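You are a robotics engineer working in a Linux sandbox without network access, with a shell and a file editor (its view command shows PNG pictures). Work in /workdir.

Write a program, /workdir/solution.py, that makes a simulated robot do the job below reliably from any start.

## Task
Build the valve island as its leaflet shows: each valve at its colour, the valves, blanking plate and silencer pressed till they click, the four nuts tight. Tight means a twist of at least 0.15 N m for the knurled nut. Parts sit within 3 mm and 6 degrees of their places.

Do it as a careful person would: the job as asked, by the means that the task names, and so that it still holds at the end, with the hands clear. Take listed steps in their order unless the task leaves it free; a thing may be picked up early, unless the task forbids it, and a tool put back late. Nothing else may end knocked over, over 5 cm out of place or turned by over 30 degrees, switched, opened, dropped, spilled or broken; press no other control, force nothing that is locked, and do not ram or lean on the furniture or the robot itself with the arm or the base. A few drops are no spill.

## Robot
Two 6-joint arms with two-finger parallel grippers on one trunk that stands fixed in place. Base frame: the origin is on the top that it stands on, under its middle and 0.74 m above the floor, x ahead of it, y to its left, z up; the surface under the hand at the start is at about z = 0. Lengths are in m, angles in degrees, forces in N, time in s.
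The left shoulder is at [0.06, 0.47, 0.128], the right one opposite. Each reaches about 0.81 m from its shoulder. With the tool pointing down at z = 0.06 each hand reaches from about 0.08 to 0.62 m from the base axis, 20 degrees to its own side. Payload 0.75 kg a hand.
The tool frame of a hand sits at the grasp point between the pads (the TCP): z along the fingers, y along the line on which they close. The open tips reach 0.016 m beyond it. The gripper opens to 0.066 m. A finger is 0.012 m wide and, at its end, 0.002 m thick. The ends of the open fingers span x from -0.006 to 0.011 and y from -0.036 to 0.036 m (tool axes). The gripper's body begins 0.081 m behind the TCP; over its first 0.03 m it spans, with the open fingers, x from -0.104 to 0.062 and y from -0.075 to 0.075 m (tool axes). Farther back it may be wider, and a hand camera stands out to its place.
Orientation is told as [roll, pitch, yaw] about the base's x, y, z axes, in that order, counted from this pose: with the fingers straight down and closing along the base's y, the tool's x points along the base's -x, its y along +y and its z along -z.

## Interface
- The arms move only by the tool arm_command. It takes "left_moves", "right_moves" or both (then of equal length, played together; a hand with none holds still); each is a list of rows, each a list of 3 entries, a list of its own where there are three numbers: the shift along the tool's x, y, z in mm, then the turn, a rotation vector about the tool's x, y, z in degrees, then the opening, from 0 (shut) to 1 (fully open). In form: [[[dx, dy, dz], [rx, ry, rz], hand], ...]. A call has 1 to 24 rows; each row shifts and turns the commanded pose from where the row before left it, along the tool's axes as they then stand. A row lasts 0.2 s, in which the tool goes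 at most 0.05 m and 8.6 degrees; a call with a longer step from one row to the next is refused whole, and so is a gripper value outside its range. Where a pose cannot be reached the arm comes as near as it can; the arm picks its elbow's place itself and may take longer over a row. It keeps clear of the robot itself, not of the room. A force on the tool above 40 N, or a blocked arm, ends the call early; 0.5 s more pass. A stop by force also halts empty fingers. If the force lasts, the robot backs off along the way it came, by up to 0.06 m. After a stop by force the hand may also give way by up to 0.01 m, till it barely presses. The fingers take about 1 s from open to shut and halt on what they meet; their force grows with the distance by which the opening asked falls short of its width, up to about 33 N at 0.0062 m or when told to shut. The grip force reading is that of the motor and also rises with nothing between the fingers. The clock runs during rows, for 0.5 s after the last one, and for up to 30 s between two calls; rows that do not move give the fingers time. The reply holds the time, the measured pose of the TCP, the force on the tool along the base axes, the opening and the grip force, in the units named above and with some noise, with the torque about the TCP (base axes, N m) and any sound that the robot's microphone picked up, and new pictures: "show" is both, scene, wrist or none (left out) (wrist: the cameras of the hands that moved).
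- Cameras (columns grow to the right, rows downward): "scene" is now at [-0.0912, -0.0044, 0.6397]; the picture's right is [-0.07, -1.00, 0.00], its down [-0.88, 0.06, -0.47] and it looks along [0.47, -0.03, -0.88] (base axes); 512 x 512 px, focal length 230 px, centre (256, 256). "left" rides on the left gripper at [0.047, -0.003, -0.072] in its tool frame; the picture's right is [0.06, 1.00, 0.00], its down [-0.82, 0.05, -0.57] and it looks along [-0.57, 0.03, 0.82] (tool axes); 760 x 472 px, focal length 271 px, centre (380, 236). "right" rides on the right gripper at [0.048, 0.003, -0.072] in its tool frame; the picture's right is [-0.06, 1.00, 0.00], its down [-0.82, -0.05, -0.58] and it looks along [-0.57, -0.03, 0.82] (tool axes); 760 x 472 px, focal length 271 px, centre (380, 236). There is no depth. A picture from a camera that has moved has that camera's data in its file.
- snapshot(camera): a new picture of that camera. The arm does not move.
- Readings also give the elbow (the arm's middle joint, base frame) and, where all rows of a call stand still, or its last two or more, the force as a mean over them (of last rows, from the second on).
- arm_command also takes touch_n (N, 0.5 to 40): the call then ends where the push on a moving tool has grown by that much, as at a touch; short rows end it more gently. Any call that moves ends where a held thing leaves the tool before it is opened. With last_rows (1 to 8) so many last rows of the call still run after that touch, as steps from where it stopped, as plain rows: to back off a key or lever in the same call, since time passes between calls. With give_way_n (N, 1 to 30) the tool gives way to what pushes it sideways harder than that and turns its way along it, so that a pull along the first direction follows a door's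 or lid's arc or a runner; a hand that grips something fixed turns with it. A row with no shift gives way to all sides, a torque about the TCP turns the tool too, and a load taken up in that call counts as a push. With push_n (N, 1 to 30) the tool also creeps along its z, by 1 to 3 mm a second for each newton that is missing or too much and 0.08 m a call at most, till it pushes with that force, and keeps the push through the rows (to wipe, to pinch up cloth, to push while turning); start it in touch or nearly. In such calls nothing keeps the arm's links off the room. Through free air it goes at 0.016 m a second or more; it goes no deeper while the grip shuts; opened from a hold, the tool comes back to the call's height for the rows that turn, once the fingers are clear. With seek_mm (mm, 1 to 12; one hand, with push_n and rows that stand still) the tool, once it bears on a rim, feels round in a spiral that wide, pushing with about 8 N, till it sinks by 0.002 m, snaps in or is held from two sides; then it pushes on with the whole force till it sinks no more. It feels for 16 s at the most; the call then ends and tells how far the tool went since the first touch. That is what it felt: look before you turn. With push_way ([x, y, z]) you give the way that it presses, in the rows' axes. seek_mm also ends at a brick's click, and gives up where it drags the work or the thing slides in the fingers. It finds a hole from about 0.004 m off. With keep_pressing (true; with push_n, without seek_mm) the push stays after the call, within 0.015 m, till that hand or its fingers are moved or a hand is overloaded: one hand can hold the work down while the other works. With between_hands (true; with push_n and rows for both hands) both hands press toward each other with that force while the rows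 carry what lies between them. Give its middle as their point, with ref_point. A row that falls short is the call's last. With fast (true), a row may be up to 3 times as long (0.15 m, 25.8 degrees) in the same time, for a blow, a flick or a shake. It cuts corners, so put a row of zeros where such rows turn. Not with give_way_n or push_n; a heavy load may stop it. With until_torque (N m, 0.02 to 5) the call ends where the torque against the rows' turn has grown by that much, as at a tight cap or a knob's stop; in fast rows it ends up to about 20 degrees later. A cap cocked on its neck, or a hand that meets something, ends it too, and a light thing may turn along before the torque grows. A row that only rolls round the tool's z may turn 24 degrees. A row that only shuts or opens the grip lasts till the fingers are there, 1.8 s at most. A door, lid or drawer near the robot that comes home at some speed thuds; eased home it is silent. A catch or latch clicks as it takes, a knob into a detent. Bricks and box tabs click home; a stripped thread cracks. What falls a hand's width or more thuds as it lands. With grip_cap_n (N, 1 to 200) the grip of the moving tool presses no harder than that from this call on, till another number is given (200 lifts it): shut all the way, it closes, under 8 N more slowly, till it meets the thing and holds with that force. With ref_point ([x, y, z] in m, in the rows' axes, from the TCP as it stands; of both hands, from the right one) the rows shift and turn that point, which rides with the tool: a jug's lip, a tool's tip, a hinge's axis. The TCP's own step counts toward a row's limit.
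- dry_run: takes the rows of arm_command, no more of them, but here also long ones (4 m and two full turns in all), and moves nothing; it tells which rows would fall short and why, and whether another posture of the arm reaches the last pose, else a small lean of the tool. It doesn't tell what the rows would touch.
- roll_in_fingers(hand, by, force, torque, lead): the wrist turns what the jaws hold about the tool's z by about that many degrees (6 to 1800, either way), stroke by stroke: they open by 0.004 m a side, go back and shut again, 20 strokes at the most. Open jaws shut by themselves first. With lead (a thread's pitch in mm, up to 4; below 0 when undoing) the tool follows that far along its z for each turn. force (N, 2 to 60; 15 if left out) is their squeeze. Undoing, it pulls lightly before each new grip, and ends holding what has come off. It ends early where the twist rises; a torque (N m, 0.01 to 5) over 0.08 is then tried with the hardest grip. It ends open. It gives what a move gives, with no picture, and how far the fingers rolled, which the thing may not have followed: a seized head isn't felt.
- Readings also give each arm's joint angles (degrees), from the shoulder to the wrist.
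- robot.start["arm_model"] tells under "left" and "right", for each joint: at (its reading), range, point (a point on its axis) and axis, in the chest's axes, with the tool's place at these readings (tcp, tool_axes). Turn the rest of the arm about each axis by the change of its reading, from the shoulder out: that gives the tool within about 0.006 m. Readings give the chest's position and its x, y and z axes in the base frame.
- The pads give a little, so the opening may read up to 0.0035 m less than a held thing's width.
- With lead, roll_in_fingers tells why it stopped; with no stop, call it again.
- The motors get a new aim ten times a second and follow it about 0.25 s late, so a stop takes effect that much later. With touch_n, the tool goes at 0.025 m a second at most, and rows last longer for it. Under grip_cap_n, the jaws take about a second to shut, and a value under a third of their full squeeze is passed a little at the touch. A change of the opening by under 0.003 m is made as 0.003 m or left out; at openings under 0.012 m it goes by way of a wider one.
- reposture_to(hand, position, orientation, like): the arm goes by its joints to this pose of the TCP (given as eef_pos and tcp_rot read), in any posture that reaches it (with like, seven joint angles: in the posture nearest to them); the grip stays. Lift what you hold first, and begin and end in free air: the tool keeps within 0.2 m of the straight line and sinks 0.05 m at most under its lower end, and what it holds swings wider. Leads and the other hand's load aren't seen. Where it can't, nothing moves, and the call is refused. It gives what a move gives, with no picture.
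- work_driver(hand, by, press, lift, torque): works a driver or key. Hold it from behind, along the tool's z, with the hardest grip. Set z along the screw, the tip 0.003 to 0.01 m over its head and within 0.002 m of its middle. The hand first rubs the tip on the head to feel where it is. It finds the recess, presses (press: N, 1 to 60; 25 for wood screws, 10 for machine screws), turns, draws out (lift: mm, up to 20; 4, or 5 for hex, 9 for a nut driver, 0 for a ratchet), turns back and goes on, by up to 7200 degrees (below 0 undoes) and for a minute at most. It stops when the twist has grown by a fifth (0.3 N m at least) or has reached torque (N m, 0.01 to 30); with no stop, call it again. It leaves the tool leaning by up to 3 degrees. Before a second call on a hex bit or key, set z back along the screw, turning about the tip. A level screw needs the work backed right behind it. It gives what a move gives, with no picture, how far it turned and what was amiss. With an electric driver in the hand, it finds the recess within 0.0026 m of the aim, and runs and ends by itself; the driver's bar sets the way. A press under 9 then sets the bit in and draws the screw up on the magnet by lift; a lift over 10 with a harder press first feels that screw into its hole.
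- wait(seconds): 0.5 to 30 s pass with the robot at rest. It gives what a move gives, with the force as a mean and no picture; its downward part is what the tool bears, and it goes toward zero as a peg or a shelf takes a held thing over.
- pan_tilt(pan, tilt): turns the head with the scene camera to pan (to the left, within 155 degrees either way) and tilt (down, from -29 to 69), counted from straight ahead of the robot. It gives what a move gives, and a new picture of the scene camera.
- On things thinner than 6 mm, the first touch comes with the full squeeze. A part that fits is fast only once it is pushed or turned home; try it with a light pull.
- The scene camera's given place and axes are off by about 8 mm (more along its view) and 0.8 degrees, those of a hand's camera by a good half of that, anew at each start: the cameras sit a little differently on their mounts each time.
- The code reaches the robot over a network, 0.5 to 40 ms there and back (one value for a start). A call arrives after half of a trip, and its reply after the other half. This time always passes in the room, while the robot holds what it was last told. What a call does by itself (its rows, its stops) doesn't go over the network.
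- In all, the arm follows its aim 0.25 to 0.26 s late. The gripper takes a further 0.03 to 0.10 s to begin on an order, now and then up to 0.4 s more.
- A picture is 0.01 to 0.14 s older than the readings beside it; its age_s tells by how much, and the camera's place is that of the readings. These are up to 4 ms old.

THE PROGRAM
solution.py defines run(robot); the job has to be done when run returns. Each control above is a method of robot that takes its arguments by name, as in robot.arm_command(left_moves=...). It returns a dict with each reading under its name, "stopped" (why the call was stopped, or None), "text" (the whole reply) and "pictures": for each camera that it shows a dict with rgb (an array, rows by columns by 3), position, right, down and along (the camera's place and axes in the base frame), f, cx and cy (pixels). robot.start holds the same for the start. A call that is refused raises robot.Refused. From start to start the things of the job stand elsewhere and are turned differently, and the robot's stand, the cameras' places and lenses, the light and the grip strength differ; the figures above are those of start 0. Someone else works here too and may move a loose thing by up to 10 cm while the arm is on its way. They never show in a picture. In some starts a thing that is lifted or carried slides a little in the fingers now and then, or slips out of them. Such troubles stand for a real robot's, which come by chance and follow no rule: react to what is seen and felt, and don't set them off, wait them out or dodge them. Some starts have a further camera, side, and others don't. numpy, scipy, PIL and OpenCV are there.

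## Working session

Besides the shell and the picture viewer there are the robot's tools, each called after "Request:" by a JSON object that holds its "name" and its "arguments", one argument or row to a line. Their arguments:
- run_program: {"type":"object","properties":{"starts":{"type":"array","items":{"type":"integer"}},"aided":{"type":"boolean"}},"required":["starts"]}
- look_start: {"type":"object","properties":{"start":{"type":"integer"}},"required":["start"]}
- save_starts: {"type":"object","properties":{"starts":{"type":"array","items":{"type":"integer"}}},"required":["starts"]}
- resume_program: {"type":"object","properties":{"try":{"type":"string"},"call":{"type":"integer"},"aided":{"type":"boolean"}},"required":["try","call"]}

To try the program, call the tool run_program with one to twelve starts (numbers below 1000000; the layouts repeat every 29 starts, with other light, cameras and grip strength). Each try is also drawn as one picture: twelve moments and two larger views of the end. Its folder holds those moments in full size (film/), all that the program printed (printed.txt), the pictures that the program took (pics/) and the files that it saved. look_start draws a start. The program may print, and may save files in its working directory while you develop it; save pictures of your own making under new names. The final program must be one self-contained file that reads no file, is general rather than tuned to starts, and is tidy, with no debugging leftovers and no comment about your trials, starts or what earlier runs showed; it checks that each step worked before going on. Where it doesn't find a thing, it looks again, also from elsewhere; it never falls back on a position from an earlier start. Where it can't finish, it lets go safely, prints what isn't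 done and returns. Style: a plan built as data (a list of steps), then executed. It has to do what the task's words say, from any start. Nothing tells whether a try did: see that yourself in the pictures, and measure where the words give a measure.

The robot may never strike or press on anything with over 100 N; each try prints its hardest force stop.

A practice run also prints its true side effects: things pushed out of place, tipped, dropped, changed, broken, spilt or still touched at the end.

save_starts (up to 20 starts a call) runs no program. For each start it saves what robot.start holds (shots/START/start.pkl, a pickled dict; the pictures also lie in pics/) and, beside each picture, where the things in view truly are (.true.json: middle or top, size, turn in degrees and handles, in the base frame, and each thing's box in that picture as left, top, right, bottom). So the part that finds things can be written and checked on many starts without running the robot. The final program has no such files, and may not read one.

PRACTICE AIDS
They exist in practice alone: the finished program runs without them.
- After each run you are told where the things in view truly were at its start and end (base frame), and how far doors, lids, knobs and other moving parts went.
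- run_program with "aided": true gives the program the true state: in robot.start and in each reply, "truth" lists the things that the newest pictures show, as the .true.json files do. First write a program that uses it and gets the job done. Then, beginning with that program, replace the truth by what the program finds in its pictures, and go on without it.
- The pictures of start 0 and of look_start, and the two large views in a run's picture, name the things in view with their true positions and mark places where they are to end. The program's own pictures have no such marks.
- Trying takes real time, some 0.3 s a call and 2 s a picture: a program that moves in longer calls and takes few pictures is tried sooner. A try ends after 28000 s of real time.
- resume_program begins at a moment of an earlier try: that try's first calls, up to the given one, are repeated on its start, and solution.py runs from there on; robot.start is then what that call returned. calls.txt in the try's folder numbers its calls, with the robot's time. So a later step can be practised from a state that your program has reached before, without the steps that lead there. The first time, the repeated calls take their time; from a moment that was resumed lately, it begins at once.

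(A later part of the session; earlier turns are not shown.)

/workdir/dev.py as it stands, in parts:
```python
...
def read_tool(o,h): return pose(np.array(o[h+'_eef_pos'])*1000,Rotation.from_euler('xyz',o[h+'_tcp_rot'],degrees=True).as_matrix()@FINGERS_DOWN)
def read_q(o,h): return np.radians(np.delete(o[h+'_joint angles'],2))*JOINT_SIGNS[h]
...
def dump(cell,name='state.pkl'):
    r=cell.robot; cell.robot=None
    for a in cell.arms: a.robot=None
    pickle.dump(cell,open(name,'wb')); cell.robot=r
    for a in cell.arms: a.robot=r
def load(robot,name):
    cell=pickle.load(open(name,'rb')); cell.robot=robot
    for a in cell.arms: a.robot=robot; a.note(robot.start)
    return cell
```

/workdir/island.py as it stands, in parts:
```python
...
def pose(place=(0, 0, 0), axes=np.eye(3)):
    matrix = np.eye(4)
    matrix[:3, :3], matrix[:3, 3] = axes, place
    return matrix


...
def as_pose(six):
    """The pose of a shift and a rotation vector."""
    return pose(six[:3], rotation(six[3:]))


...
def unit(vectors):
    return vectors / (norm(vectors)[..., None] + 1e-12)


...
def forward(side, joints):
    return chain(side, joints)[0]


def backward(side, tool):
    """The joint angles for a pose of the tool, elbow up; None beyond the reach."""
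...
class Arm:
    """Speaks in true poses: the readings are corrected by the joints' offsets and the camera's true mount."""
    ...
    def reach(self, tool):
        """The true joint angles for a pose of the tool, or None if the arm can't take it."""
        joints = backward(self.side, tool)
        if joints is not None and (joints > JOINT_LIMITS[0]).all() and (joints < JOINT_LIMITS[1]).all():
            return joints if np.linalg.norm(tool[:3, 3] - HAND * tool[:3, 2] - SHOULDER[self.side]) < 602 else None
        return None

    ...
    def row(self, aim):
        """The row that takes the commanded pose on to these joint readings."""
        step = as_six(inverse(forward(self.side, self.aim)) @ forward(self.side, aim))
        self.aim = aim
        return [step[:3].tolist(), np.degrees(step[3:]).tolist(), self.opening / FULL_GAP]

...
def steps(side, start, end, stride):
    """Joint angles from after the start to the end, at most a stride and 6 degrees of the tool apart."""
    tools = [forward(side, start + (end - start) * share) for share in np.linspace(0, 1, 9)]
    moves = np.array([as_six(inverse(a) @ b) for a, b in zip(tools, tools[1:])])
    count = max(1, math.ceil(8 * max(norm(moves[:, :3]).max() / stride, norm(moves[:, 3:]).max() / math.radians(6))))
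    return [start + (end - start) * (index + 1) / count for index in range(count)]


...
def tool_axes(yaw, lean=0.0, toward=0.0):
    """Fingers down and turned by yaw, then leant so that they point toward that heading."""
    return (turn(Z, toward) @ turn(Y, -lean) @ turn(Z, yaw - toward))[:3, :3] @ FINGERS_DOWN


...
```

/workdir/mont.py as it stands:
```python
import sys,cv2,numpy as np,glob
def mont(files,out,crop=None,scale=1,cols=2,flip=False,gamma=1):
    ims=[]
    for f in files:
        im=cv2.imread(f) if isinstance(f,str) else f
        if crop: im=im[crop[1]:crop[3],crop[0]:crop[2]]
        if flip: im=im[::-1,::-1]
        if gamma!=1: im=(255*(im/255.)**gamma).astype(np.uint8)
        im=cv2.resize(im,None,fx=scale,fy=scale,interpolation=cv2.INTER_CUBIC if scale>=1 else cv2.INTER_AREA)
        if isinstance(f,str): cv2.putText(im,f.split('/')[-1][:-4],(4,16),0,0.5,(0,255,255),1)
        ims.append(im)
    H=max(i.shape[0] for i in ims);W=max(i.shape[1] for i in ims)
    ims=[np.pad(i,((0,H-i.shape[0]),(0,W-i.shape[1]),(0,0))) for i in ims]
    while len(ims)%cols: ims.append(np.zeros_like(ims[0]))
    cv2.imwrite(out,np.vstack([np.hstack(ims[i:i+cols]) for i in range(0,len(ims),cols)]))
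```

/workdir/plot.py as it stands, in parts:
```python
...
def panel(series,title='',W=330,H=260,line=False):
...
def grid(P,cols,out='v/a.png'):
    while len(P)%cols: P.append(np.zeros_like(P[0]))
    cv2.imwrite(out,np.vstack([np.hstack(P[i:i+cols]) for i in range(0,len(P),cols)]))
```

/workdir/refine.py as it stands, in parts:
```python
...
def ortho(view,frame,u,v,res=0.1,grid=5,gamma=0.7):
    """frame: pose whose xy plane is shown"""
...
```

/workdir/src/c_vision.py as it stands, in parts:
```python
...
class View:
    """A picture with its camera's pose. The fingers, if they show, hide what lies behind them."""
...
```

```bash
cd /workdir; cat runs/008_start23/out.txt; head -c 7000 runs/008_start0/out.txt | grep -v gauge; wc -l island.py
```

```text
manifold [214.35 -99.58   0.  ] -104.1213244030813 leaflet [630.47 -35.65   0.  ] -90.0 [([0.204, -0.091, 0.025], -103.0)]
gauge left [-69.  19.  71.  -0.  82.  -4.] 0.92 266
gauge left [ -69.   30.   66.  -19.   60. -148.] 0.96 376
gauge left [ -68.   38.   36.   -2.  108. -140.] 1.0 199
gauge left [-58.  -1. 112. -25.  42. -77.] 1.0 185
gauge left [-82.   2. 104.  23.  51. -41.] 0.89 260
gauge left [-68.  45.  29.  -2. 111.  -6.] 0.96 216
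gauge left [-68.  10.  96. -17.  43. 127.] 0.98 355
gauge left [-75.  19.  73.   6.  77. 145.] 0.99 296
gauge left [-48.  32.  62. -34.  91. 149.] 0.97 312
gauge left [-77.  44.  26.   6. 107. 160.] 0.97 314
gauge right [53.  4. 93. 15. 87. -6.] 0.97 331
gauge right [  56.   -6.  115.   23.   51. -162.] 0.96 213
gauge right [  56.   24.   66.   18.   94. -159.] 0.98 241
gauge right [  87.  -22.  129.  -20.   65. -140.] 0.89 173
gauge right [ 76.  42.  34. -10. 118. -78.] 0.96 319
gauge right [ 61. -29. 129.   9.  54. -31.] 0.95 258
gauge right [ 59.  20.  67.  11. 100. 107.] 0.99 291
gauge right [110. -20. 128. -35.  79. 132.] 0.84 287
gauge right [ 63. -12. 118.   6.  57. 136.] 0.94 221
gauge right [ 83.  40.  45. -19. 110. 160.] 0.93 317
misses [2.6 6.  4.  8.7 4.6 3.  1.9 2.9 1.7 6.5 6.3 4.9 4.1 2.2 8.4 2.  1.6 2.7 2.5 5.1] [(array([ 0.67,  0.26,  0.65,  0.05, -1.2 ,  0.36]), array([ 50.7,  -4.5, -74.4])), (array([-2.73, -0.4 ,  0.05,  6.69, -0.98, -0.23]), array([ 50.4,   1.2, -73.1]))]
manifold [224.27 -33.28   0.  ] -171.79571719143001 leaflet [ 596.73 -127.71    0.  ] -105.00000000000001 [([0.229, -0.027, 0.025], -172.0)]
misses [1.4 2.4 2.1 2.6 3.  1.9 2.5 2.5 3.9 2.  1.8 1.7 1.3 1.3 1.2 0.9 3.1 2.1 3.3 3.4] [(array([ 0.01,  0.22, -0.46,  0.16, -2.25, -0.29]), array([ 43.9,  -1.8, -68.7])), (array([-0.92,  0.24, -0.27,  1.8 , -0.93, -0.87]), array([ 44.3,   2.2, -79.2]))]
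manifold [234.9  -31.45   0.  ] -171.89541901397678 21.706724816
settle [ 68. -17. 128.   0.  69. -27.]
[[ 1.09  0.2   3.24 -0.42  0.66 -0.13]
 [ 0.59  0.14  1.29 -0.12  0.07 -0.14]
 [ 0.76  0.47  0.89 -0.12  0.07 -0.14]
 [-0.02  0.29 -0.12 -0.04 -0.02  0.35]
 [-1.97  0.21  1.05 -0.02  0.29  0.05]
 [ 0.34  0.23  0.05  0.1   0.29 -0.03]
 [ 0.66 -0.23  2.41 -0.27  0.08 -0.09]]
settle [68. 19. 84. -0. 77. 19.]
[[ 1.22 -1.51  5.22  0.3   0.48 -0.02]
 [-1.07  0.73 -2.9   0.2   0.19 -0.05]
 [-3.05  0.41 -2.44  0.01 -0.4   0.17]
 [ 0.08 -0.97  3.44 -0.19  0.08  0.2 ]
 [ 1.24 -0.54  1.28 -0.09  0.67 -0.05]
 [-0.24  0.44  0.48  0.02 -0.02  0.09]
 [ 0.13  0.26  0.58  0.02 -0.02  0.1 ]]
settle [ 60.   7. 101.   0.  72. -33.]
[[ 0.84 -0.65  2.02  0.25 -0.05 -0.  ]
 [ 1.17  0.48  2.32 -0.05  0.15 -0.2 ]
 [ 0.7   1.24  1.59 -0.35  0.04 -0.2 ]
 [ 0.76  0.57  1.13  0.03  0.16  0.39]
 [-1.24 -2.18 -2.11  0.17 -0.44 -0.03]
 [ 1.37 -0.62 -0.47 -0.12  0.06 -0.01]
 [-0.25 -0.11 -0.17 -0.22  0.06  0.01]]
settle [ 73.   0. 109.   0.  71. -24.]
[[-0.42 -1.53  0.32  0.3   0.22  0.02]
 [ 0.83  0.37  0.3   0.19  0.12  0.12]
 [ 0.52  0.43  1.4   0.09  0.22  0.13]
 [ 0.12  0.47  1.2   0.1   0.21 -0.27]
 [ 0.05  0.83 -0.48 -0.25 -0.48 -0.27]
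 [-0.66  1.15  1.9  -0.07  0.03  0.05]
 [-0.35  0.37  0.81 -0.07  0.13  0.15]]
settle [ 48.  -1. 111.   0.  70.  23.]
[[ 0.77 -0.75  1.15  0.02  0.52 -0.18]
 [ 0.69 -0.57 -0.47 -0.08  0.14  0.32]
 [ 0.17  0.83 -0.59 -0.17 -0.16  0.03]
 [-0.74 -0.37  0.03 -0.07 -0.07  0.03]
 [ 0.31  0.17  0.58  0.15 -0.07  0.12]
 [-0.33  0.06  0.78  0.16 -0.17  0.05]
 [ 0.09  0.16  0.53 -0.34  0.3   0.05]]
settle [ 74.  -2. 112.   0.  70.  16.]
[[-0.41 -2.45  1.79  0.47  0.04 -0.36]
 [ 0.67  0.09  1.37  0.27  0.05 -0.26]
 [-0.49  0.54 -1.07 -0.03  0.05 -0.07]
 [-0.77  0.46 -2.2  -0.13 -0.34  0.03]
 [ 0.07  0.08 -0.16 -0.11 -0.05  0.22]
 [ 0.02  0.55  0.55 -0.1  -0.05  0.25]
 [ 0.46  0.5   0.65 -0.09 -0.05  0.27]]
settle [63. 24. 76. -0. 80. 35.]
[[ 0.47  0.92  2.7   0.28  0.35 -0.5 ]
 [-0.08  1.08  2.28  0.08  0.36 -0.2 ]
 [ 0.02  0.01  2.06 -0.01  0.16  0.01]
 [ 0.63 -0.68  0.89  0.18  0.37  0.19]
 [ 0.01  0.43 -2.94 -0.1  -0.33  0.08]
 [-0.06 -0.74 -0.1   0.2   0.06  0.01]
 [-0.43 -0.49 -0.2   0.2   0.06  0.02]]
settle [ 60.  -1. 111.   0.  70. -12.]
[[-0.64  0.84  2.29  0.09 -0.66  0.32]
 [ 2.63  1.34  2.34 -0.11  0.22 -0.3 ]
 [ 2.05  0.14  2.46 -0.11  0.42 -0.11]
 [-0.1  -0.36 -0.66 -0.12  0.22  0.18]
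 [-0.74  0.09 -0.95  0.01 -0.07  0.07]
 [-1.26 -1.61 -0.86 -0.07 -0.18  0.1 ]
 [-0.33 -0.31  0.16 -0.07  0.03  0.02]]
891 island.py
```

```bash
cd /workdir && cat plot.py && cat > t18.py <<'E'
from dev import *
from plot import *
st,log=pickle.load(open('runs/007_start13/log.pkl','rb'))
h='right';T=read_tool(st,h);A=[];Q=[]
for n,k,o in log[1:134]:
    for s,w,g in k[h+'_moves']: T=T@as_pose(np.r_[s,np.radians(w)])
    A.append(backward(h,T));Q.append(backward(h,read_tool(o,h)))
A=np.degrees(A);Q=np.degrees(Q)
for j in (0,1,2,4,5):
    sl=slice(88,132) if j in(0,5) else slice(0,88)
    print('j',j+1,'aim',(A[sl,j]-A[sl,j][0]).round(2).tolist()); print('  lead',(A-Q)[sl,j].round(2).tolist())
E
python t18.py
```

```text
import cv2,numpy as np
def panel(series,title='',W=330,H=260,line=False):
    im=np.full((H,W,3),255,np.uint8); X=np.concatenate([s[0] for s in series]);Y=np.concatenate([s[1] for s in series])
    x0,x1,y0,y1=X.min(),X.max()+1e-9,Y.min(),Y.max()+1e-9
    T=lambda x,y:(int(10+(x-x0)/(x1-x0)*(W-20)),int(H-10-(y-y0)/(y1-y0)*(H-40)))
    if y0<0<y1: cv2.line(im,T(x0,0),T(x1,0),(200,200,200))
    if x0<0<x1: cv2.line(im,T(0,y0),T(0,y1),(200,200,200))
    for k,s in enumerate(series):
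        c=[(255,0,0),(0,0,255),(0,150,0),(0,0,0),(200,0,200),(0,160,200)][k%6]
        P=[T(x,y) for x,y in zip(*s[:2])]
        for p in P: cv2.circle(im,p,2,c,-1)
        if line: cv2.polylines(im,[np.array(P)],False,c)
    cv2.putText(im,f'{title} x[{x0:.2f},{x1:.2f}] y[{y0:.2f},{y1:.2f}]',(2,14),0,0.42,(0,0,0)); cv2.rectangle(im,(0,0),(W-1,H-1),(0,0,0)); return im
def grid(P,cols,out='v/a.png'):
    while len(P)%cols: P.append(np.zeros_like(P[0]))
    cv2.imwrite(out,np.vstack([np.hstack(P[i:i+cols]) for i in range(0,len(P),cols)]))
j 1 aim [0.0, 0.06, 0.12, 0.17, 0.23, 0.29, 0.35, 0.4, 0.46, 0.52, 0.57, 0.52, 0.46, 0.4, 0.35, 0.29, 0.23, 0.17, 0.12, 0.06, 0.0, -0.06, -0.12, -0.18, -0.23, -0.29, -0.35, -0.41, -0.47, -0.53, -0.59, -0.53, -0.47, -0.41, -0.35, -0.29, -0.23, -0.18, -0.12, -0.06, 0.0, 0.06, 0.12, 0.17]
  lead [0.12, 0.18, 0.17, 0.14, 0.19, 0.26, 0.16, 0.15, 0.2, 0.18, 0.2, 0.15, 0.09, 0.03, -0.01, -0.07, -0.13, -0.08, -0.15, -0.15, -0.17, -0.2, -0.17, -0.14, -0.19, -0.15, -0.14, -0.19, -0.18, -0.2, -0.16, -0.09, -0.03, 0.04, 0.1, 0.15, 0.18, 0.19, 0.25, 0.19, 0.25, 0.2, 0.25, 0.16]
j 2 aim [0.0, 0.02, 0.05, 0.07, 0.1, 0.12, 0.15, 0.18, 0.2, 0.23, 0.26, 0.23, 0.2, 0.18, 0.15, 0.12, 0.1, 0.07, 0.05, 0.02, 0.0, -0.02, -0.04, -0.07, -0.09, -0.11, -0.13, -0.14, -0.16, -0.18, -0.2, -0.18, -0.16, -0.14, -0.13, -0.11, -0.09, -0.07, -0.04, -0.02, 0.0, 0.02, 0.05, 0.07, 0.1, -0.01, -0.12, -0.22, -0.33, -0.43, -0.54, -0.64, -0.74, -0.85, -0.95, -0.85, -0.74, -0.64, -0.54, -0.43, -0.33, -0.22, -0.12, -0.01, 0.1, 0.2, 0.31, 0.42, 0.53, 0.64, 0.75, 0.86, 0.97, 1.09, 1.2, 1.09, 0.97, 0.86, 0.75, 0.64, 0.53, 0.42, 0.31, 0.2, 0.1, -0.01, -0.12, -0.22]
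  lead [0.4, 0.41, 0.34, 0.34, 0.29, 0.35, 0.42, 0.38, 0.41, 0.48, 0.54, 0.5, 0.44, 0.38, 0.29, 0.3, 0.26, 0.28, 0.15, 0.18, 0.11, 0.16, 0.06, -0.01, -0.0, -0.05, -0.03, -0.01, -0.12, -0.15, -0.18, -0.14, -0.12, -0.13, -0.12, -0.03, -0.05, 0.02, 0.06, 0.1, 0.05, 0.04, 0.1, 0.12, 0.1, 0.04, -0.07, -0.18, -0.26, -0.37, -0.48, -0.6, -0.65, -0.69, -0.83, -0.73, -0.61, -0.51, -0.4, -0.29, -0.16, -0.02, 0.06, 0.17, 0.28, 0.34, 0.38, 0.39, 0.38, 0.26, 0.23, 0.26, 0.36, 0.41, 0.36, 0.22, 0.1, -0.01, -0.13, -0.23, -0.31, -0.42, -0.51, -0.57, -0.67, -0.74, -0.84, -0.99]
j 3 aim [0.0, 0.15, 0.31, 0.46, 0.61, 0.76, 0.91, 1.06, 1.21, 1.35, 1.5, 1.35, 1.21, 1.06, 0.91, 0.76, 0.61, 0.46, 0.31, 0.15, 0.0, -0.16, -0.31, -0.47, -0.63, -0.79, -0.95, -1.11, -1.27, -1.43, -1.6, -1.43, -1.27, -1.11, -0.95, -0.79, -0.63, -0.47, -0.31, -0.16, 0.0, 0.15, 0.31, 0.46, 0.61, 0.79, 0.96, 1.13, 1.3, 1.47, 1.64, 1.81, 1.97, 2.14, 2.3, 2.14, 1.97, 1.81, 1.64, 1.47, 1.3, 1.13, 0.96, 0.79, 0.61, 0.44, 0.26, 0.08, -0.09, -0.27, -0.45, -0.63, -0.82, -1.0, -1.18, -1.0, -0.82, -0.63, -0.45, -0.27, -0.09, 0.08, 0.26, 0.44, 0.61, 0.79, 0.96, 1.13]
  lead [0.76, 0.63, 0.72, 0.68, 0.64, 0.48, 0.48, 0.3, 0.42, 0.33, 0.38, 0.21, 0.01, -0.09, -0.11, -0.31, -0.47, -0.47, -0.3, -0.52, -0.41, -0.57, -0.37, -0.21, -0.33, -0.23, -0.22, -0.34, -0.23, -0.18, -0.28, -0.14, 0.04, 0.25, 0.42, 0.44, 0.67, 0.37, 0.46, 0.63, 0.51, 0.69, 0.74, 0.56, 0.5, 0.26, 0.37, 0.43, 0.31, 0.47, 0.57, 0.49, 0.37, 0.24, 0.38, 0.21, 0.04, -0.12, -0.28, -0.29, -0.28, -0.28, -0.38, -0.42, -0.5, -0.41, -0.41, -0.32, -0.35, -0.2, -0.05, -0.25, -0.3, -0.36, -0.24, -0.01, 0.17, 0.34, 0.52, 0.25, 0.37, 0.2, 0.33, 0.2, 0.36, 0.22, 0.38, 0.45]
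j 5 aim [0.0, -0.18, -0.35, -0.53, -0.71, -0.88, -1.06, -1.24, -1.41, -1.59, -1.76, -1.59, -1.41, -1.24, -1.06, -0.88, -0.71, -0.53, -0.35, -0.18, 0.0, 0.18, 0.36, 0.53, 0.71, 0.89, 1.07, 1.25, 1.43, 1.61, 1.8, 1.61, 1.43, 1.25, 1.07, 0.89, 0.71, 0.53, 0.36, 0.18, 0.0, -0.18, -0.35, -0.53, -0.71, -0.78, -0.84, -0.91, -0.97, -1.04, -1.1, -1.17, -1.23, -1.29, -1.35, -1.29, -1.23, -1.17, -1.1, -1.04, -0.97, -0.91, -0.84, -0.78, -0.71, -0.64, -0.57, -0.51, -0.44, -0.37, -0.3, -0.23, -0.16, -0.09, -0.01, -0.09, -0.16, -0.23, -0.3, -0.37, -0.44, -0.51, -0.57, -0.64, -0.71, -0.78, -0.84, -0.91]
  lead [-0.59, -0.5, -0.47, -0.44, -0.49, -0.48, -0.37, -0.24, -0.38, -0.23, -0.33, -0.12, 0.13, 0.16, 0.04, 0.15, 0.12, 0.06, -0.07, 0.12, 0.08, 0.18, 0.08, -0.0, -0.03, -0.08, -0.11, 0.05, 0.04, -0.03, 0.1, -0.03, -0.23, -0.43, -0.53, -0.42, -0.49, -0.25, -0.3, -0.37, -0.29, -0.47, -0.39, -0.32, -0.32, -0.16, -0.25, -0.33, -0.27, -0.32, -0.4, -0.34, -0.26, -0.09, -0.22, -0.15, -0.1, -0.04, 0.01, 0.04, -0.01, -0.01, 0.01, 0.03, 0.04, -0.01, 0.08, -0.02, 0.02, -0.02, -0.13, -0.01, -0.01, 0.0, -0.07, -0.16, -0.23, -0.28, -0.39, -0.25, -0.28, -0.23, -0.27, -0.16, -0.22, -0.24, -0.3, -0.35]
j 6 aim [0.0, 0.06, 0.12, 0.17, 0.23, 0.29, 0.35, 0.4, 0.46, 0.52, 0.57, 0.52, 0.46, 0.4, 0.35, 0.29, 0.23, 0.17, 0.12, 0.06, 0.0, -0.06, -0.12, -0.18, -0.23, -0.29, -0.35, -0.41, -0.47, -0.53, -0.59, -0.53, -0.47, -0.41, -0.35, -0.29, -0.23, -0.18, -0.12, -0.06, 0.0, 0.06, 0.12, 0.17]
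  lead [0.02, 0.08, 0.06, 0.02, 0.08, 0.15, 0.06, -0.06, 0.09, 0.07, -0.01, -0.06, -0.12, -0.17, -0.21, -0.28, -0.33, -0.19, -0.26, -0.25, -0.27, -0.31, -0.17, -0.24, -0.3, -0.16, -0.15, -0.3, -0.19, -0.21, -0.17, -0.1, -0.04, 0.04, 0.1, 0.15, 0.07, 0.08, 0.13, 0.08, 0.14, 0.09, 0.14, 0.05]
```

```bash
cd /workdir && cat > solution.py <<'E'
import sys; sys.path.insert(0,'/workdir')
from dev import *
def run(robot):
    arm=Arm(robot,'left'); rnd=np.random.default_rng(0); L=[]
    def send(aim,n=1,rest=0,tag=0):
        a0=arm.aim.copy(); rows=[arm.row(q) for q in steps('left',a0,aim,30/n)]+[arm.row(aim)]*rest
        for i in range(0,len(rows),24): o=arm.send(rows[i:i+24])
        L.append((tag,aim.copy(),arm.read.copy(),read_q(o,'left'),o['time_s']))
    for p in ([300,100,200],[280,300,200]):
        q=arm.reach(pose(p,tool_axes(-30))); send(q)
        for k in range(2):
            for d in [1]*14+[-1]*22+[1]*8:
                q=q+d*np.radians([0.04,0.12,0.07,0.04,0.04,0.04])*[1,1,1-2*k,1,1,1]; send(q,tag=1)
        for k in range(25):
            q2=q+np.radians(rnd.normal(0,1,6)*[0.4,1.2,0.7,0.3,0.3,0.3]); send(q2,tag=2); send(q2,tag=3)
    pickle.dump(L,open('L.pkl','wb'))
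E
```

```text
(no output)
```

Request:
{"name": "run_program", "arguments": {
  "starts": [0,23],
  "aided": true
}}

```text
start 0: the program ran to its end; ended at 203 s after 278 calls; force stops 0; side effects: none; picture: runs/009_start0/film.png
truly, at the start (base frame, m): valve manifold middle [0.229, -0.027, 0.025], turned -172.0 degrees; solenoid coil middle [0.213, -0.478, 0.014], turned 73.0 degrees; solenoid coil middle [0.3, -0.512, 0.014], turned -150.0 degrees; solenoid coil middle [0.256, -0.204, 0.014], turned 29.0 degrees; solenoid coil middle [0.2, -0.353, 0.014], turned -40.0 degrees; red valve middle [0.131, 0.273, 0.015], turned 29.0 degrees; knurled nut middle [0.392, 0.125, 0.007], turned -115.0 degrees; green valve middle [0.24, 0.111, 0.015], turned 142.0 degrees; knurled nut middle [0.573, 0.143, 0.007], turned -13.0 degrees; yellow valve middle [0.24, 0.356, 0.015], turned -88.0 degrees; knurled nut middle [0.388, 0.264, 0.007], turned 11.0 degrees; blue valve middle [0.324, 0.168, 0.036], turned -129.0 degrees; knurled nut middle [0.433, 0.224, 0.007], turned 160.0 degrees; silencer middle [0.448, -0.433, 0.009], turned -82.0 degrees; blanking plate middle [0.32, -0.338, 0.01], turned 14.0 degrees; valve island leaflet middle [0.601, -0.124, 0.133], turned -104.0 degrees
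truly, at the end (base frame, m): valve manifold middle [0.229, -0.027, 0.025], turned -172.0 degrees; solenoid coil middle [0.213, -0.478, 0.014], turned 73.0 degrees; solenoid coil middle [0.3, -0.512, 0.014], turned -150.0 degrees; solenoid coil middle [0.256, -0.204, 0.014], turned 29.0 degrees; solenoid coil middle [0.2, -0.353, 0.014], turned -40.0 degrees; red valve middle [0.131, 0.273, 0.015], turned 29.0 degrees; knurled nut middle [0.392, 0.125, 0.007], turned -115.0 degrees; green valve middle [0.24, 0.111, 0.015], turned 142.0 degrees; knurled nut middle [0.573, 0.143, 0.007], turned -13.0 degrees; yellow valve middle [0.24, 0.356, 0.015], turned -88.0 degrees; knurled nut middle [0.388, 0.264, 0.007], turned 11.0 degrees; blue valve middle [0.324, 0.168, 0.036], turned -129.0 degrees; knurled nut middle [0.433, 0.224, 0.007], turned 160.0 degrees; silencer middle [0.448, -0.433, 0.009], turned -82.0 degrees; blanking plate middle [0.32, -0.338, 0.01], turned 14.0 degrees; valve island leaflet middle [0.601, -0.124, 0.133], turned -104.0 degrees

start 23: the program ran to its end; ended at 201 s after 278 calls; force stops 0; side effects: none; picture: runs/009_start23/film.png
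truly, at the start (base frame, m): valve manifold middle [0.204, -0.091, 0.025], turned -103.0 degrees; solenoid coil middle [0.393, -0.16, 0.014], turned 45.0 degrees; solenoid coil middle [0.29, -0.352, 0.014], turned -27.0 degrees; solenoid coil middle [0.333, -0.277, 0.014], turned 70.0 degrees; solenoid coil middle [0.054, -0.176, 0.014], turned 89.0 degrees; red valve middle [0.295, 0.29, 0.036], turned -83.0 degrees; knurled nut middle [0.344, 0.137, 0.007], turned -50.0 degrees; green valve middle [0.338, 0.044, 0.036], turned -105.0 degrees; knurled nut middle [0.377, 0.194, 0.007], turned 81.0 degrees; yellow valve middle [0.087, 0.231, 0.015], turned 129.0 degrees; knurled nut middle [0.497, 0.267, 0.007], turned 114.0 degrees; blue valve middle [0.197, 0.258, 0.015], turned -166.0 degrees; knurled nut middle [0.296, 0.403, 0.007], turned 147.0 degrees; silencer middle [0.417, -0.486, 0.009], turned 167.0 degrees; blanking plate middle [0.462, -0.318, 0.01], turned -22.0 degrees; valve island leaflet middle [0.627, -0.026, 0.133], turned -87.0 degrees
truly, at the end (base frame, m): valve manifold middle [0.204, -0.091, 0.025], turned -103.0 degrees; solenoid coil middle [0.393, -0.16, 0.014], turned 45.0 degrees; solenoid coil middle [0.29, -0.352, 0.014], turned -27.0 degrees; solenoid coil middle [0.333, -0.277, 0.014], turned 70.0 degrees; solenoid coil middle [0.054, -0.176, 0.014], turned 89.0 degrees; red valve middle [0.295, 0.29, 0.036], turned -83.0 degrees; knurled nut middle [0.344, 0.137, 0.007], turned -50.0 degrees; green valve middle [0.338, 0.044, 0.036], turned -105.0 degrees; knurled nut middle [0.377, 0.194, 0.007], turned 81.0 degrees; yellow valve middle [0.087, 0.231, 0.015], turned 129.0 degrees; knurled nut middle [0.497, 0.267, 0.007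], turned 114.0 degrees; blue valve middle [0.197, 0.258, 0.015], turned -166.0 degrees; knurled nut middle [0.296, 0.403, 0.007], turned 147.0 degrees; silencer middle [0.417, -0.486, 0.009], turned 167.0 degrees; blanking plate middle [0.462, -0.318, 0.01], turned -22.0 degrees; valve island leaflet middle [0.627, -0.026, 0.133], turned -87.0 degrees
```

```bash
cd /workdir && cat > t19.py <<'E'
from dev import *
from plot import *
P=[]
for run in ('009_start0','009_start23'):
    L=pickle.load(open(f'runs/{run}/L.pkl','rb')); tag=np.array([l[0] for l in L]); A,Q,C=[np.degrees([l[i] for l in L]) for i in (1,2,3)]
    n=len(L)//2
    for j in (0,1,2,4,5):
        s=slice(1,89); P.append(panel([(A[s,j]-A[0,j],Q[s,j]-A[0,j]),(A[n:][s,j]-A[n,j],Q[n:][s,j]-A[n,j])],f'j{j+1}',W=300,H=240,line=True))
    i=np.flatnonzero(tag==2)
    for j in (0,1,2,4,5): P.append(panel([(Q[i,j]-Q[i-1,j],A[i,j]-Q[i,j]),(Q[i+1,j]-Q[i-1,j],A[i+1,j]-Q[i+1,j])],f'lead j{j+1}',W=300,H=240))
grid(P,5)
E
python t19.py
```

```text
(no output)
```

View /workdir/v/a.png

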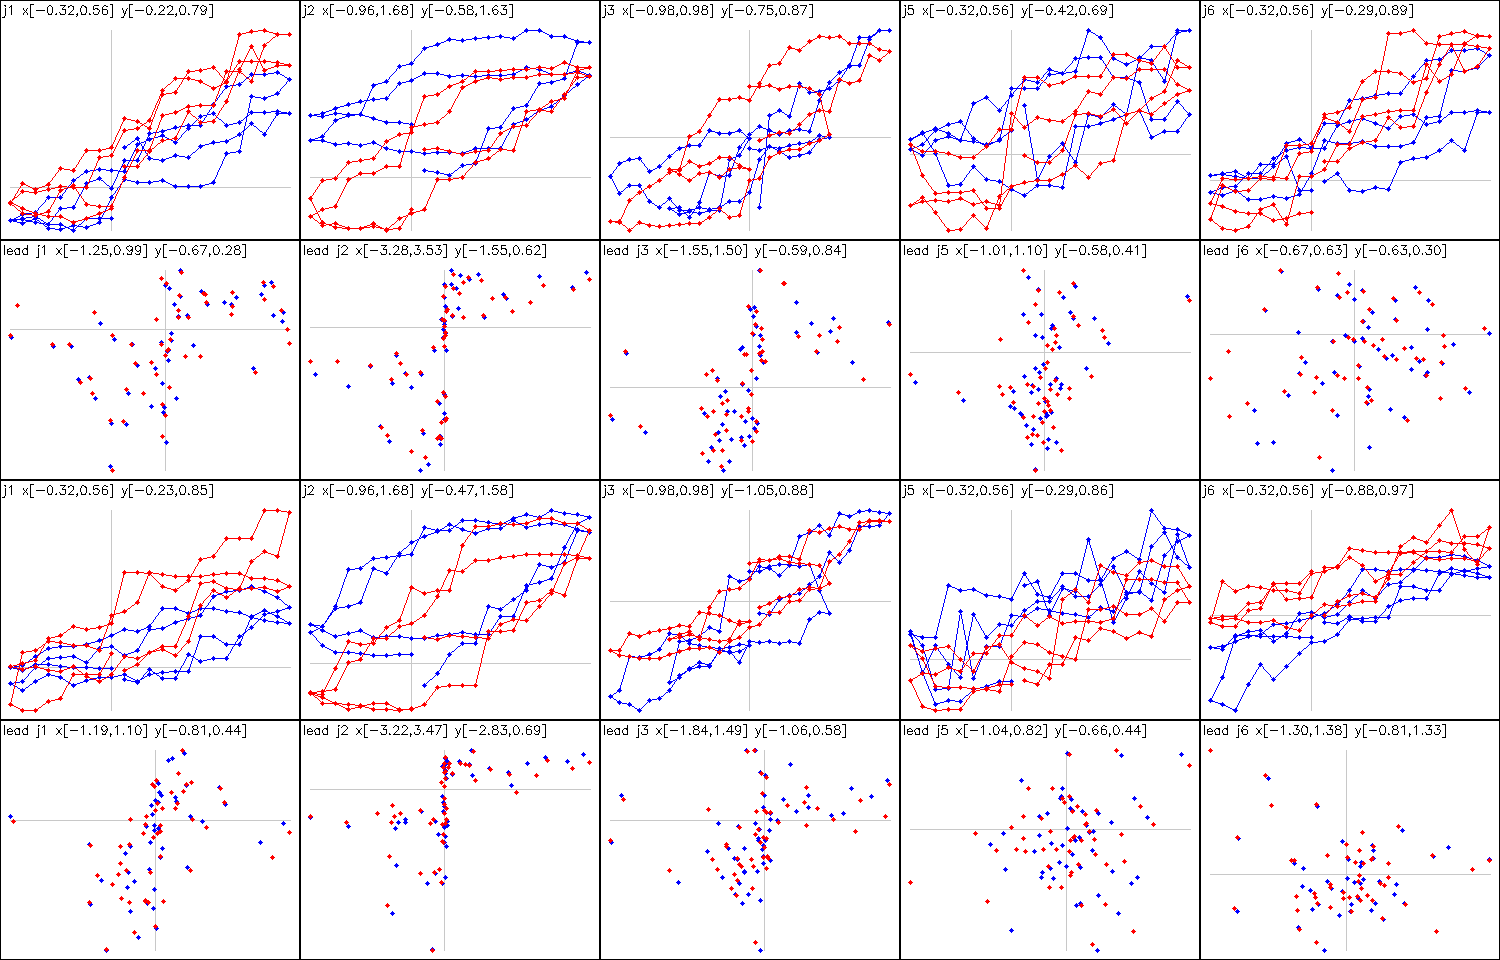

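```bash
cd /workdir && cat > t20.py <<'E'
from dev import *
L=pickle.load(open(f'runs/009_start0/L.pkl','rb')); tag=np.array([l[0] for l in L]); A,Q,C=[np.degrees([l[i] for l in L]) for i in (1,2,3)]
print(np.std(Q-C,0))
for i in list(range(1,24))+list(np.flatnonzero(tag==2)[:25]):
    a=forward('left',np.radians(A[i]));q=forward('left',np.radians(Q[i]))
    print(i,'dA',A[i]-A[i-1],'dQ',Q[i]-Q[i-1],'lead',A[i]-Q[i],(a-q)[:3,3].round(1),round(L[i][4]-L[i-1][4],2))
E
python t20.py
```

```text
[0.03 0.04 0.05 0.04 0.05 0.05]
1 dA [0.04 0.12 0.07 0.04 0.04 0.04] dQ [ 0.    0.1   0.16 -0.   -0.26  0.  ] lead [-0.16  0.04  0.64  0.04 -0.23  0.04] [-1.7  0.5 -3.7] 0.7
2 dA [0.04 0.12 0.07 0.04 0.04 0.04] dQ [ 0.05 -0.03  0.74 -0.05 -0.41  0.05] lead [-0.16  0.19 -0.03  0.13  0.22  0.04] [-0.9 -0.1 -1.3] 0.8
3 dA [0.04 0.12 0.07 0.04 0.04 0.04] dQ [-0.1  -0.03  0.04  0.27  0.12 -0.1 ] lead [-0.02  0.34 -0.01 -0.1   0.13  0.18] [-0.5 -0.3 -2.6] 0.7
4 dA [0.04 0.12 0.07 0.04 0.04 0.04] dQ [-0.01  0.11 -0.05  0.04  0.07 -0.01] lead [ 0.03  0.35  0.11 -0.11  0.1   0.22] [-0.3  0.2 -3.2] 0.7
5 dA [0.04 0.12 0.07 0.04 0.04 0.04] dQ [ 0.03  0.02  0.26 -0.09 -0.1   0.03] lead [ 0.04  0.45 -0.08  0.03  0.24  0.24] [ 0.3  0.2 -3. ] 0.7
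6 dA [0.04 0.12 0.07 0.04 0.04 0.04] dQ [-0.01  0.39 -0.07  0.04  0.26 -0.01] lead [0.09 0.18 0.06 0.03 0.02 0.29] [ 0.6  0.5 -1.7] 0.8
7 dA [0.04 0.12 0.07 0.04 0.04 0.04] dQ [ 0.06  0.01  0.    0.   -0.01  0.16] lead [0.08 0.29 0.12 0.06 0.07 0.17] [ 0.5  0.8 -2.9] 0.7
8 dA [0.04 0.12 0.07 0.04 0.04 0.04] dQ [0.02 0.22 0.03 0.18 0.07 0.02] lead [ 0.1   0.2   0.17 -0.07  0.04  0.19] [ 0.1  0.7 -2.4] 0.7
9 dA [0.04 0.12 0.07 0.04 0.04 0.04] dQ [ 0.01  0.03  0.06  0.09 -0.05  0.01] lead [ 0.13  0.28  0.17 -0.12  0.14  0.22] [ 0.  1. -3.] 0.7
10 dA [0.04 0.12 0.07 0.04 0.04 0.04] dQ [ 0.03  0.24  0.12 -0.    0.31  0.04] lead [ 0.14  0.17  0.12 -0.08 -0.13  0.22] [ 0.8  0.3 -1.9] 0.7
11 dA [0.04 0.12 0.07 0.04 0.04 0.04] dQ [ 0.06  0.01  0.    0.   -0.01  0.06] lead [ 0.12  0.27  0.19 -0.04 -0.08  0.2 ] [ 0.6  0.5 -3.1] 0.8
12 dA [0.04 0.12 0.07 0.04 0.04 0.04] dQ [-0.06  0.04  0.21  0.04 -0.12 -0.05] lead [ 0.22  0.35  0.05 -0.04  0.08  0.3 ] [ 1.2  0.9 -2.9] 0.7
13 dA [0.04 0.12 0.07 0.04 0.04 0.04] dQ [ 0.11  0.4   0.08 -0.04  0.28  0.22] lead [ 0.15  0.07  0.04  0.03 -0.17  0.12] [ 1.3  0.3 -0.8] 0.7
14 dA [0.04 0.12 0.07 0.04 0.04 0.04] dQ [0. 0. 0. 0. 0. 0.] lead [ 0.19  0.19  0.11  0.07 -0.13  0.16] [ 1.5  0.8 -2. ] 0.7
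15 dA [-0.04 -0.12 -0.07 -0.04 -0.04 -0.04] dQ [ 0.01  0.01  0.    0.   -0.01  0.01] lead [ 0.14  0.06  0.04  0.03 -0.15  0.11] [ 1.2  0.3 -0.7] 0.7
16 dA [-0.04 -0.12 -0.07 -0.04 -0.04 -0.04] dQ [-0.01  0.05 -0.06  0.04 -0.08 -0.01] lead [ 0.1  -0.11  0.03 -0.05 -0.11  0.07] [0.6 0.2 0.7] 0.8
17 dA [-0.04 -0.12 -0.07 -0.04 -0.04 -0.04] dQ [0. 0. 0. 0. 0. 0.] lead [ 0.06 -0.23 -0.04 -0.09 -0.15  0.03] [ 0.4 -0.3  1.9] 0.7
18 dA [-0.04 -0.12 -0.07 -0.04 -0.04 -0.04] dQ [-0.05  0.08 -0.24 -0.   -0.06 -0.06] lead [ 0.08 -0.43  0.13 -0.13 -0.13  0.05] [-0.1  0.5  2.6] 0.7
19 dA [-0.04 -0.12 -0.07 -0.04 -0.04 -0.04] dQ [-0.01 -0.01 -0.05  0.04 -0.03 -0.01] lead [ 0.05 -0.54  0.1  -0.21 -0.13  0.03] [-0.6  0.2  3.6] 0.7
20 dA [-0.04 -0.12 -0.07 -0.04 -0.04 -0.04] dQ [ 0.06 -0.09 -0.08 -0.04  0.04  0.06] lead [-0.05 -0.57  0.12 -0.21 -0.21 -0.07] [-1.1 -0.4  3.7] 0.7
21 dA [-0.04 -0.12 -0.07 -0.04 -0.04 -0.04] dQ [-0.01  0.03 -0.14 -0.    0.11 -0.01] lead [-0.08 -0.72  0.19 -0.25 -0.36 -0.1 ] [-1.3 -0.6  4.5] 0.7
22 dA [-0.04 -0.12 -0.07 -0.04 -0.04 -0.04] dQ [-0.06 -0.01 -0.25 -0.    0.04 -0.07] lead [-0.05 -0.83  0.37 -0.29 -0.45 -0.07] [-1.6 -0.2  4.4] 0.9
23 dA [-0.04 -0.12 -0.07 -0.04 -0.04 -0.04] dQ [-0.07 -0.02  0.02 -0.22 -0.23  0.03] lead [-0.02 -0.93  0.28 -0.11 -0.26 -0.14] [-1.1  0.6  5.7] 0.7
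89 dA [ 0.05 -0.16  0.45  0.03 -0.16  0.11] dQ [ 0.   -0.   -0.02 -0.    0.02 -0.  ] lead [ 0.21 -0.74  0.56  0.13 -0.31  0.16] [0.8 2.6 2.8] 0.7
91 dA [ 0.47  1.3  -0.94 -0.41 -0.03 -0.1 ] dQ [ 0.56  0.34 -0.19 -0.09  0.03  0.06] lead [ 0.15  0.21 -0.17 -0.28 -0.43  0.04] [ 1.4 -1.9 -0.7] 0.7
93 dA [-1.45 -1.4  -0.38  0.16  0.02 -0.11] dQ [-1.24 -0.1  -0.11  0.04 -0.09 -0.34] lead [-0.04 -1.19 -0.36 -0.21 -0.19  0.3 ] [-0.7 -0.9 11.1] 0.7
95 dA [ 1.09  1.51  0.78  0.63 -0.04  0.2 ] dQ [0.84 0.18 0.02 0.22 0.02 0.34] lead [ 0.22  0.12  0.57  0.15 -0.31  0.16] [ 1.4  1.9 -3.9] 0.7
97 dA [ 0.2  -1.14 -0.43 -0.69  0.06 -0.04] dQ [ 0.12 -0.01  0.05 -0.22 -0.04 -0.08] lead [ 0.28 -1.01  0.06 -0.32 -0.18  0.18] [0.5 1.3 7.5] 0.7
99 dA [-0.77 -0.36  0.41  0.44  0.2   0.04] dQ [-0.52 -0.1   0.02  0.09  0.13 -0.02] lead [ 0.03 -1.28  0.51  0.03 -0.15  0.24] [-1.2  2.6  7.2] 0.7
101 dA [ 0.14  0.1   0.66  0.29 -0.44  0.35] dQ [ 0.03 -0.07  0.34  0.05 -0.13  0.63] lead [ 0.19 -1.04  0.74  0.22 -0.36  0.01] [0.5 3.4 4.1] 0.8
103 dA [ 0.8   1.09 -0.36 -0.54  0.82  0.13] dQ [ 0.94 -0.    0.08 -0.22  0.14  0.34] lead [ 0.08  0.06  0.3  -0.19  0.27 -0.17] [-1.1  1.6 -1.9] 0.7
105 dA [ 0.18  0.64  0.07 -0.27 -0.44 -0.39] dQ [ 0.12  0.29  0.09 -0.27 -0.07 -0.08] lead [ 0.15  0.42  0.23 -0.19 -0.08 -0.38] [ 0.4  0.4 -4.5] 0.7
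107 dA [-1.24 -1.1   0.05  0.57 -0.35 -0.4 ] dQ [-1.19 -0.03  0.12  0.48 -0.18 -0.59] lead [ 0.11 -0.71  0.18 -0.05 -0.3  -0.08] [0.4 0.7 4.6] 0.8
109 dA [ 0.34 -1.88  0.92 -0.36  0.45  0.12] dQ [ 0.34 -1.35  0.65 -0.26  0.11 -0.17] lead [ 0.12 -1.24  0.46 -0.14  0.02  0.21] [-1.4  3.   7. ] 0.7
111 dA [ 0.81  2.99 -0.77 -0.51 -0.08  0.28] dQ [ 0.77  1.5  -0.34 -0.19  0.09  0.28] lead [ 0.16  0.31 -0.06 -0.47 -0.13  0.22] [ 0.2 -1.  -2.1] 0.8
113 dA [-0.23 -2.33  0.83  0.26 -0.21  0.08] dQ [ 0.02 -0.6   0.09 -0.07  0.03  0.41] lead [-0.1  -1.55  0.84 -0.08 -0.47 -0.13] [-2.7  2.1  7.5] 0.7
115 dA [-0.38  3.14 -1.14  0.21  0.09 -0.61] dQ [-0.12  1.43 -0.38  0.04 -0.03 -0.1 ] lead [-0.37  0.36  0.07  0.09 -0.33 -0.63] [-1.4 -2.4 -3.1] 0.7
117 dA [-0.53 -1.65  0.27  0.58 -0.11  0.83] dQ [-0.61 -0.12  0.02  0.54 -0.08  0.19] lead [-0.23 -1.21  0.38  0.12 -0.38  0.07] [-1.8  0.4  7.4] 0.7
119 dA [ 0.4   1.13 -0.71 -0.61  0.3  -0.2 ] dQ [ 0.1  -0.03 -0.29 -0.32  0.05 -0.1 ] lead [ 0.06 -0.03 -0.03 -0.17 -0.15 -0.03] [ 0.2 -0.6  0.4] 0.7
121 dA [ 0.18 -2.59 -0.64 -0.2   0.08 -0.01] dQ [ 0.17 -1.57 -0.32 -0.04 -0.03 -0.04] lead [ 0.06 -1.08 -0.26 -0.33 -0.1  -0.  ] [-0.7 -0.2  9.8] 0.7
123 dA [-0.13 -0.59  1.55  0.04 -0.36 -0.11] dQ [ 0.02 -0.52  0.89 -0.13 -0.09  0.02] lead [-0.1  -1.16  0.49 -0.16 -0.45 -0.15] [-2.   0.7  6.3] 0.7
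125 dA [-0.83  1.75 -1.02  0.42  0.19 -0.13] dQ [-0.69  0.16 -0.22  0.13  0.01 -0.09] lead [-0.24  0.46 -0.37  0.12 -0.24 -0.18] [ 0.3 -3.  -1.6] 0.7
127 dA [ 1.18 -1.37  1.4   0.19  0.28  0.29] dQ [ 0.86 -0.02  0.48  0.36 -0.07  0.26] lead [ 0.07 -0.94  0.61 -0.05  0.08 -0.16] [-1.7  3.2  4. ] 0.7
129 dA [ 0.04  1.92 -0.94 -0.65 -0.29 -0.58] dQ [-0.08  0.37  0.06 -0.36 -0.17 -0.38] lead [ 0.05  0.56 -0.26 -0.25 -0.3  -0.5 ] [ 1.  -2.5 -3. ] 0.8
131 dA [-0.88 -0.7  -0.45  0.12 -0.27  0.31] dQ [-0.76  0.04 -0.37 -0.04 -0.25  0.04] lead [-0.08 -0.26 -0.32 -0.08 -0.26  0.06] [ 0.1 -2.   3.7] 0.7
133 dA [0.71 1.28 0.39 0.62 0.73 0.26] dQ [ 0.53  0.97 -0.1   0.44  0.48  0.04] lead [0.12 0.1  0.28 0.1  0.05 0.21] [ 0.5  1.6 -2.2] 0.7
135 dA [-1.09 -0.11  0.25 -0.19 -0.31 -0.23] dQ [-0.9  -0.02  0.05 -0.05  0.06  0.  ] lead [-0.08  0.03  0.44 -0.04 -0.3  -0.03] [-0.9  0.  -2.5] 0.7
137 dA [ 1.07 -1.91 -1.57 -0.16 -0.35  0.21] dQ [ 0.79 -0.4  -1.37 -0.08 -0.07  0.08] lead [ 0.21 -1.5   0.25 -0.12 -0.57  0.1 ] [ 0.5  1.4 10.4] 0.8
```

```bash
cd /workdir && cat > t21.py <<'E'
from dev import *
D=pickle.load(open('runs/008_start0/close.pkl','rb')); ims=[]
for x,c,t,pic in D:
    v=View(pic,c); p=np.array(x['centre'])*1000
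    al=unit(p-v.eye); r=unit(np.cross(al,Z+[1e-3,0,0])); u=np.cross(r,al); s=max(x['size'])*1000*0.62+4
    from refine import ortho
    ims.append(ortho(v,pose(p,np.array([r,u,-al]).T),(-s,s),(-s,s),2*s/250,grid=1000)[:250,:250])
print([(x['name'],x['centre'],x['yaw'],x['tilt']) for x,*_ in D[::6]])
mont(ims,'v/a.png',cols=6)
E
python t21.py
```

```text
[('knurled nut', [0.392, 0.125, 0.007], -115.0, 0), ('green valve', [0.24, 0.111, 0.015], 142.0, 90), ('blue valve', [0.324, 0.168, 0.036], -129.0, 0), ('solenoid coil', [0.256, -0.204, 0.014], 29.0, 0), ('blanking plate', [0.32, -0.338, 0.01], 14.0, 0), ('silencer holder', [0.38, -0.405, 0.009], -90.0, 0)]
```

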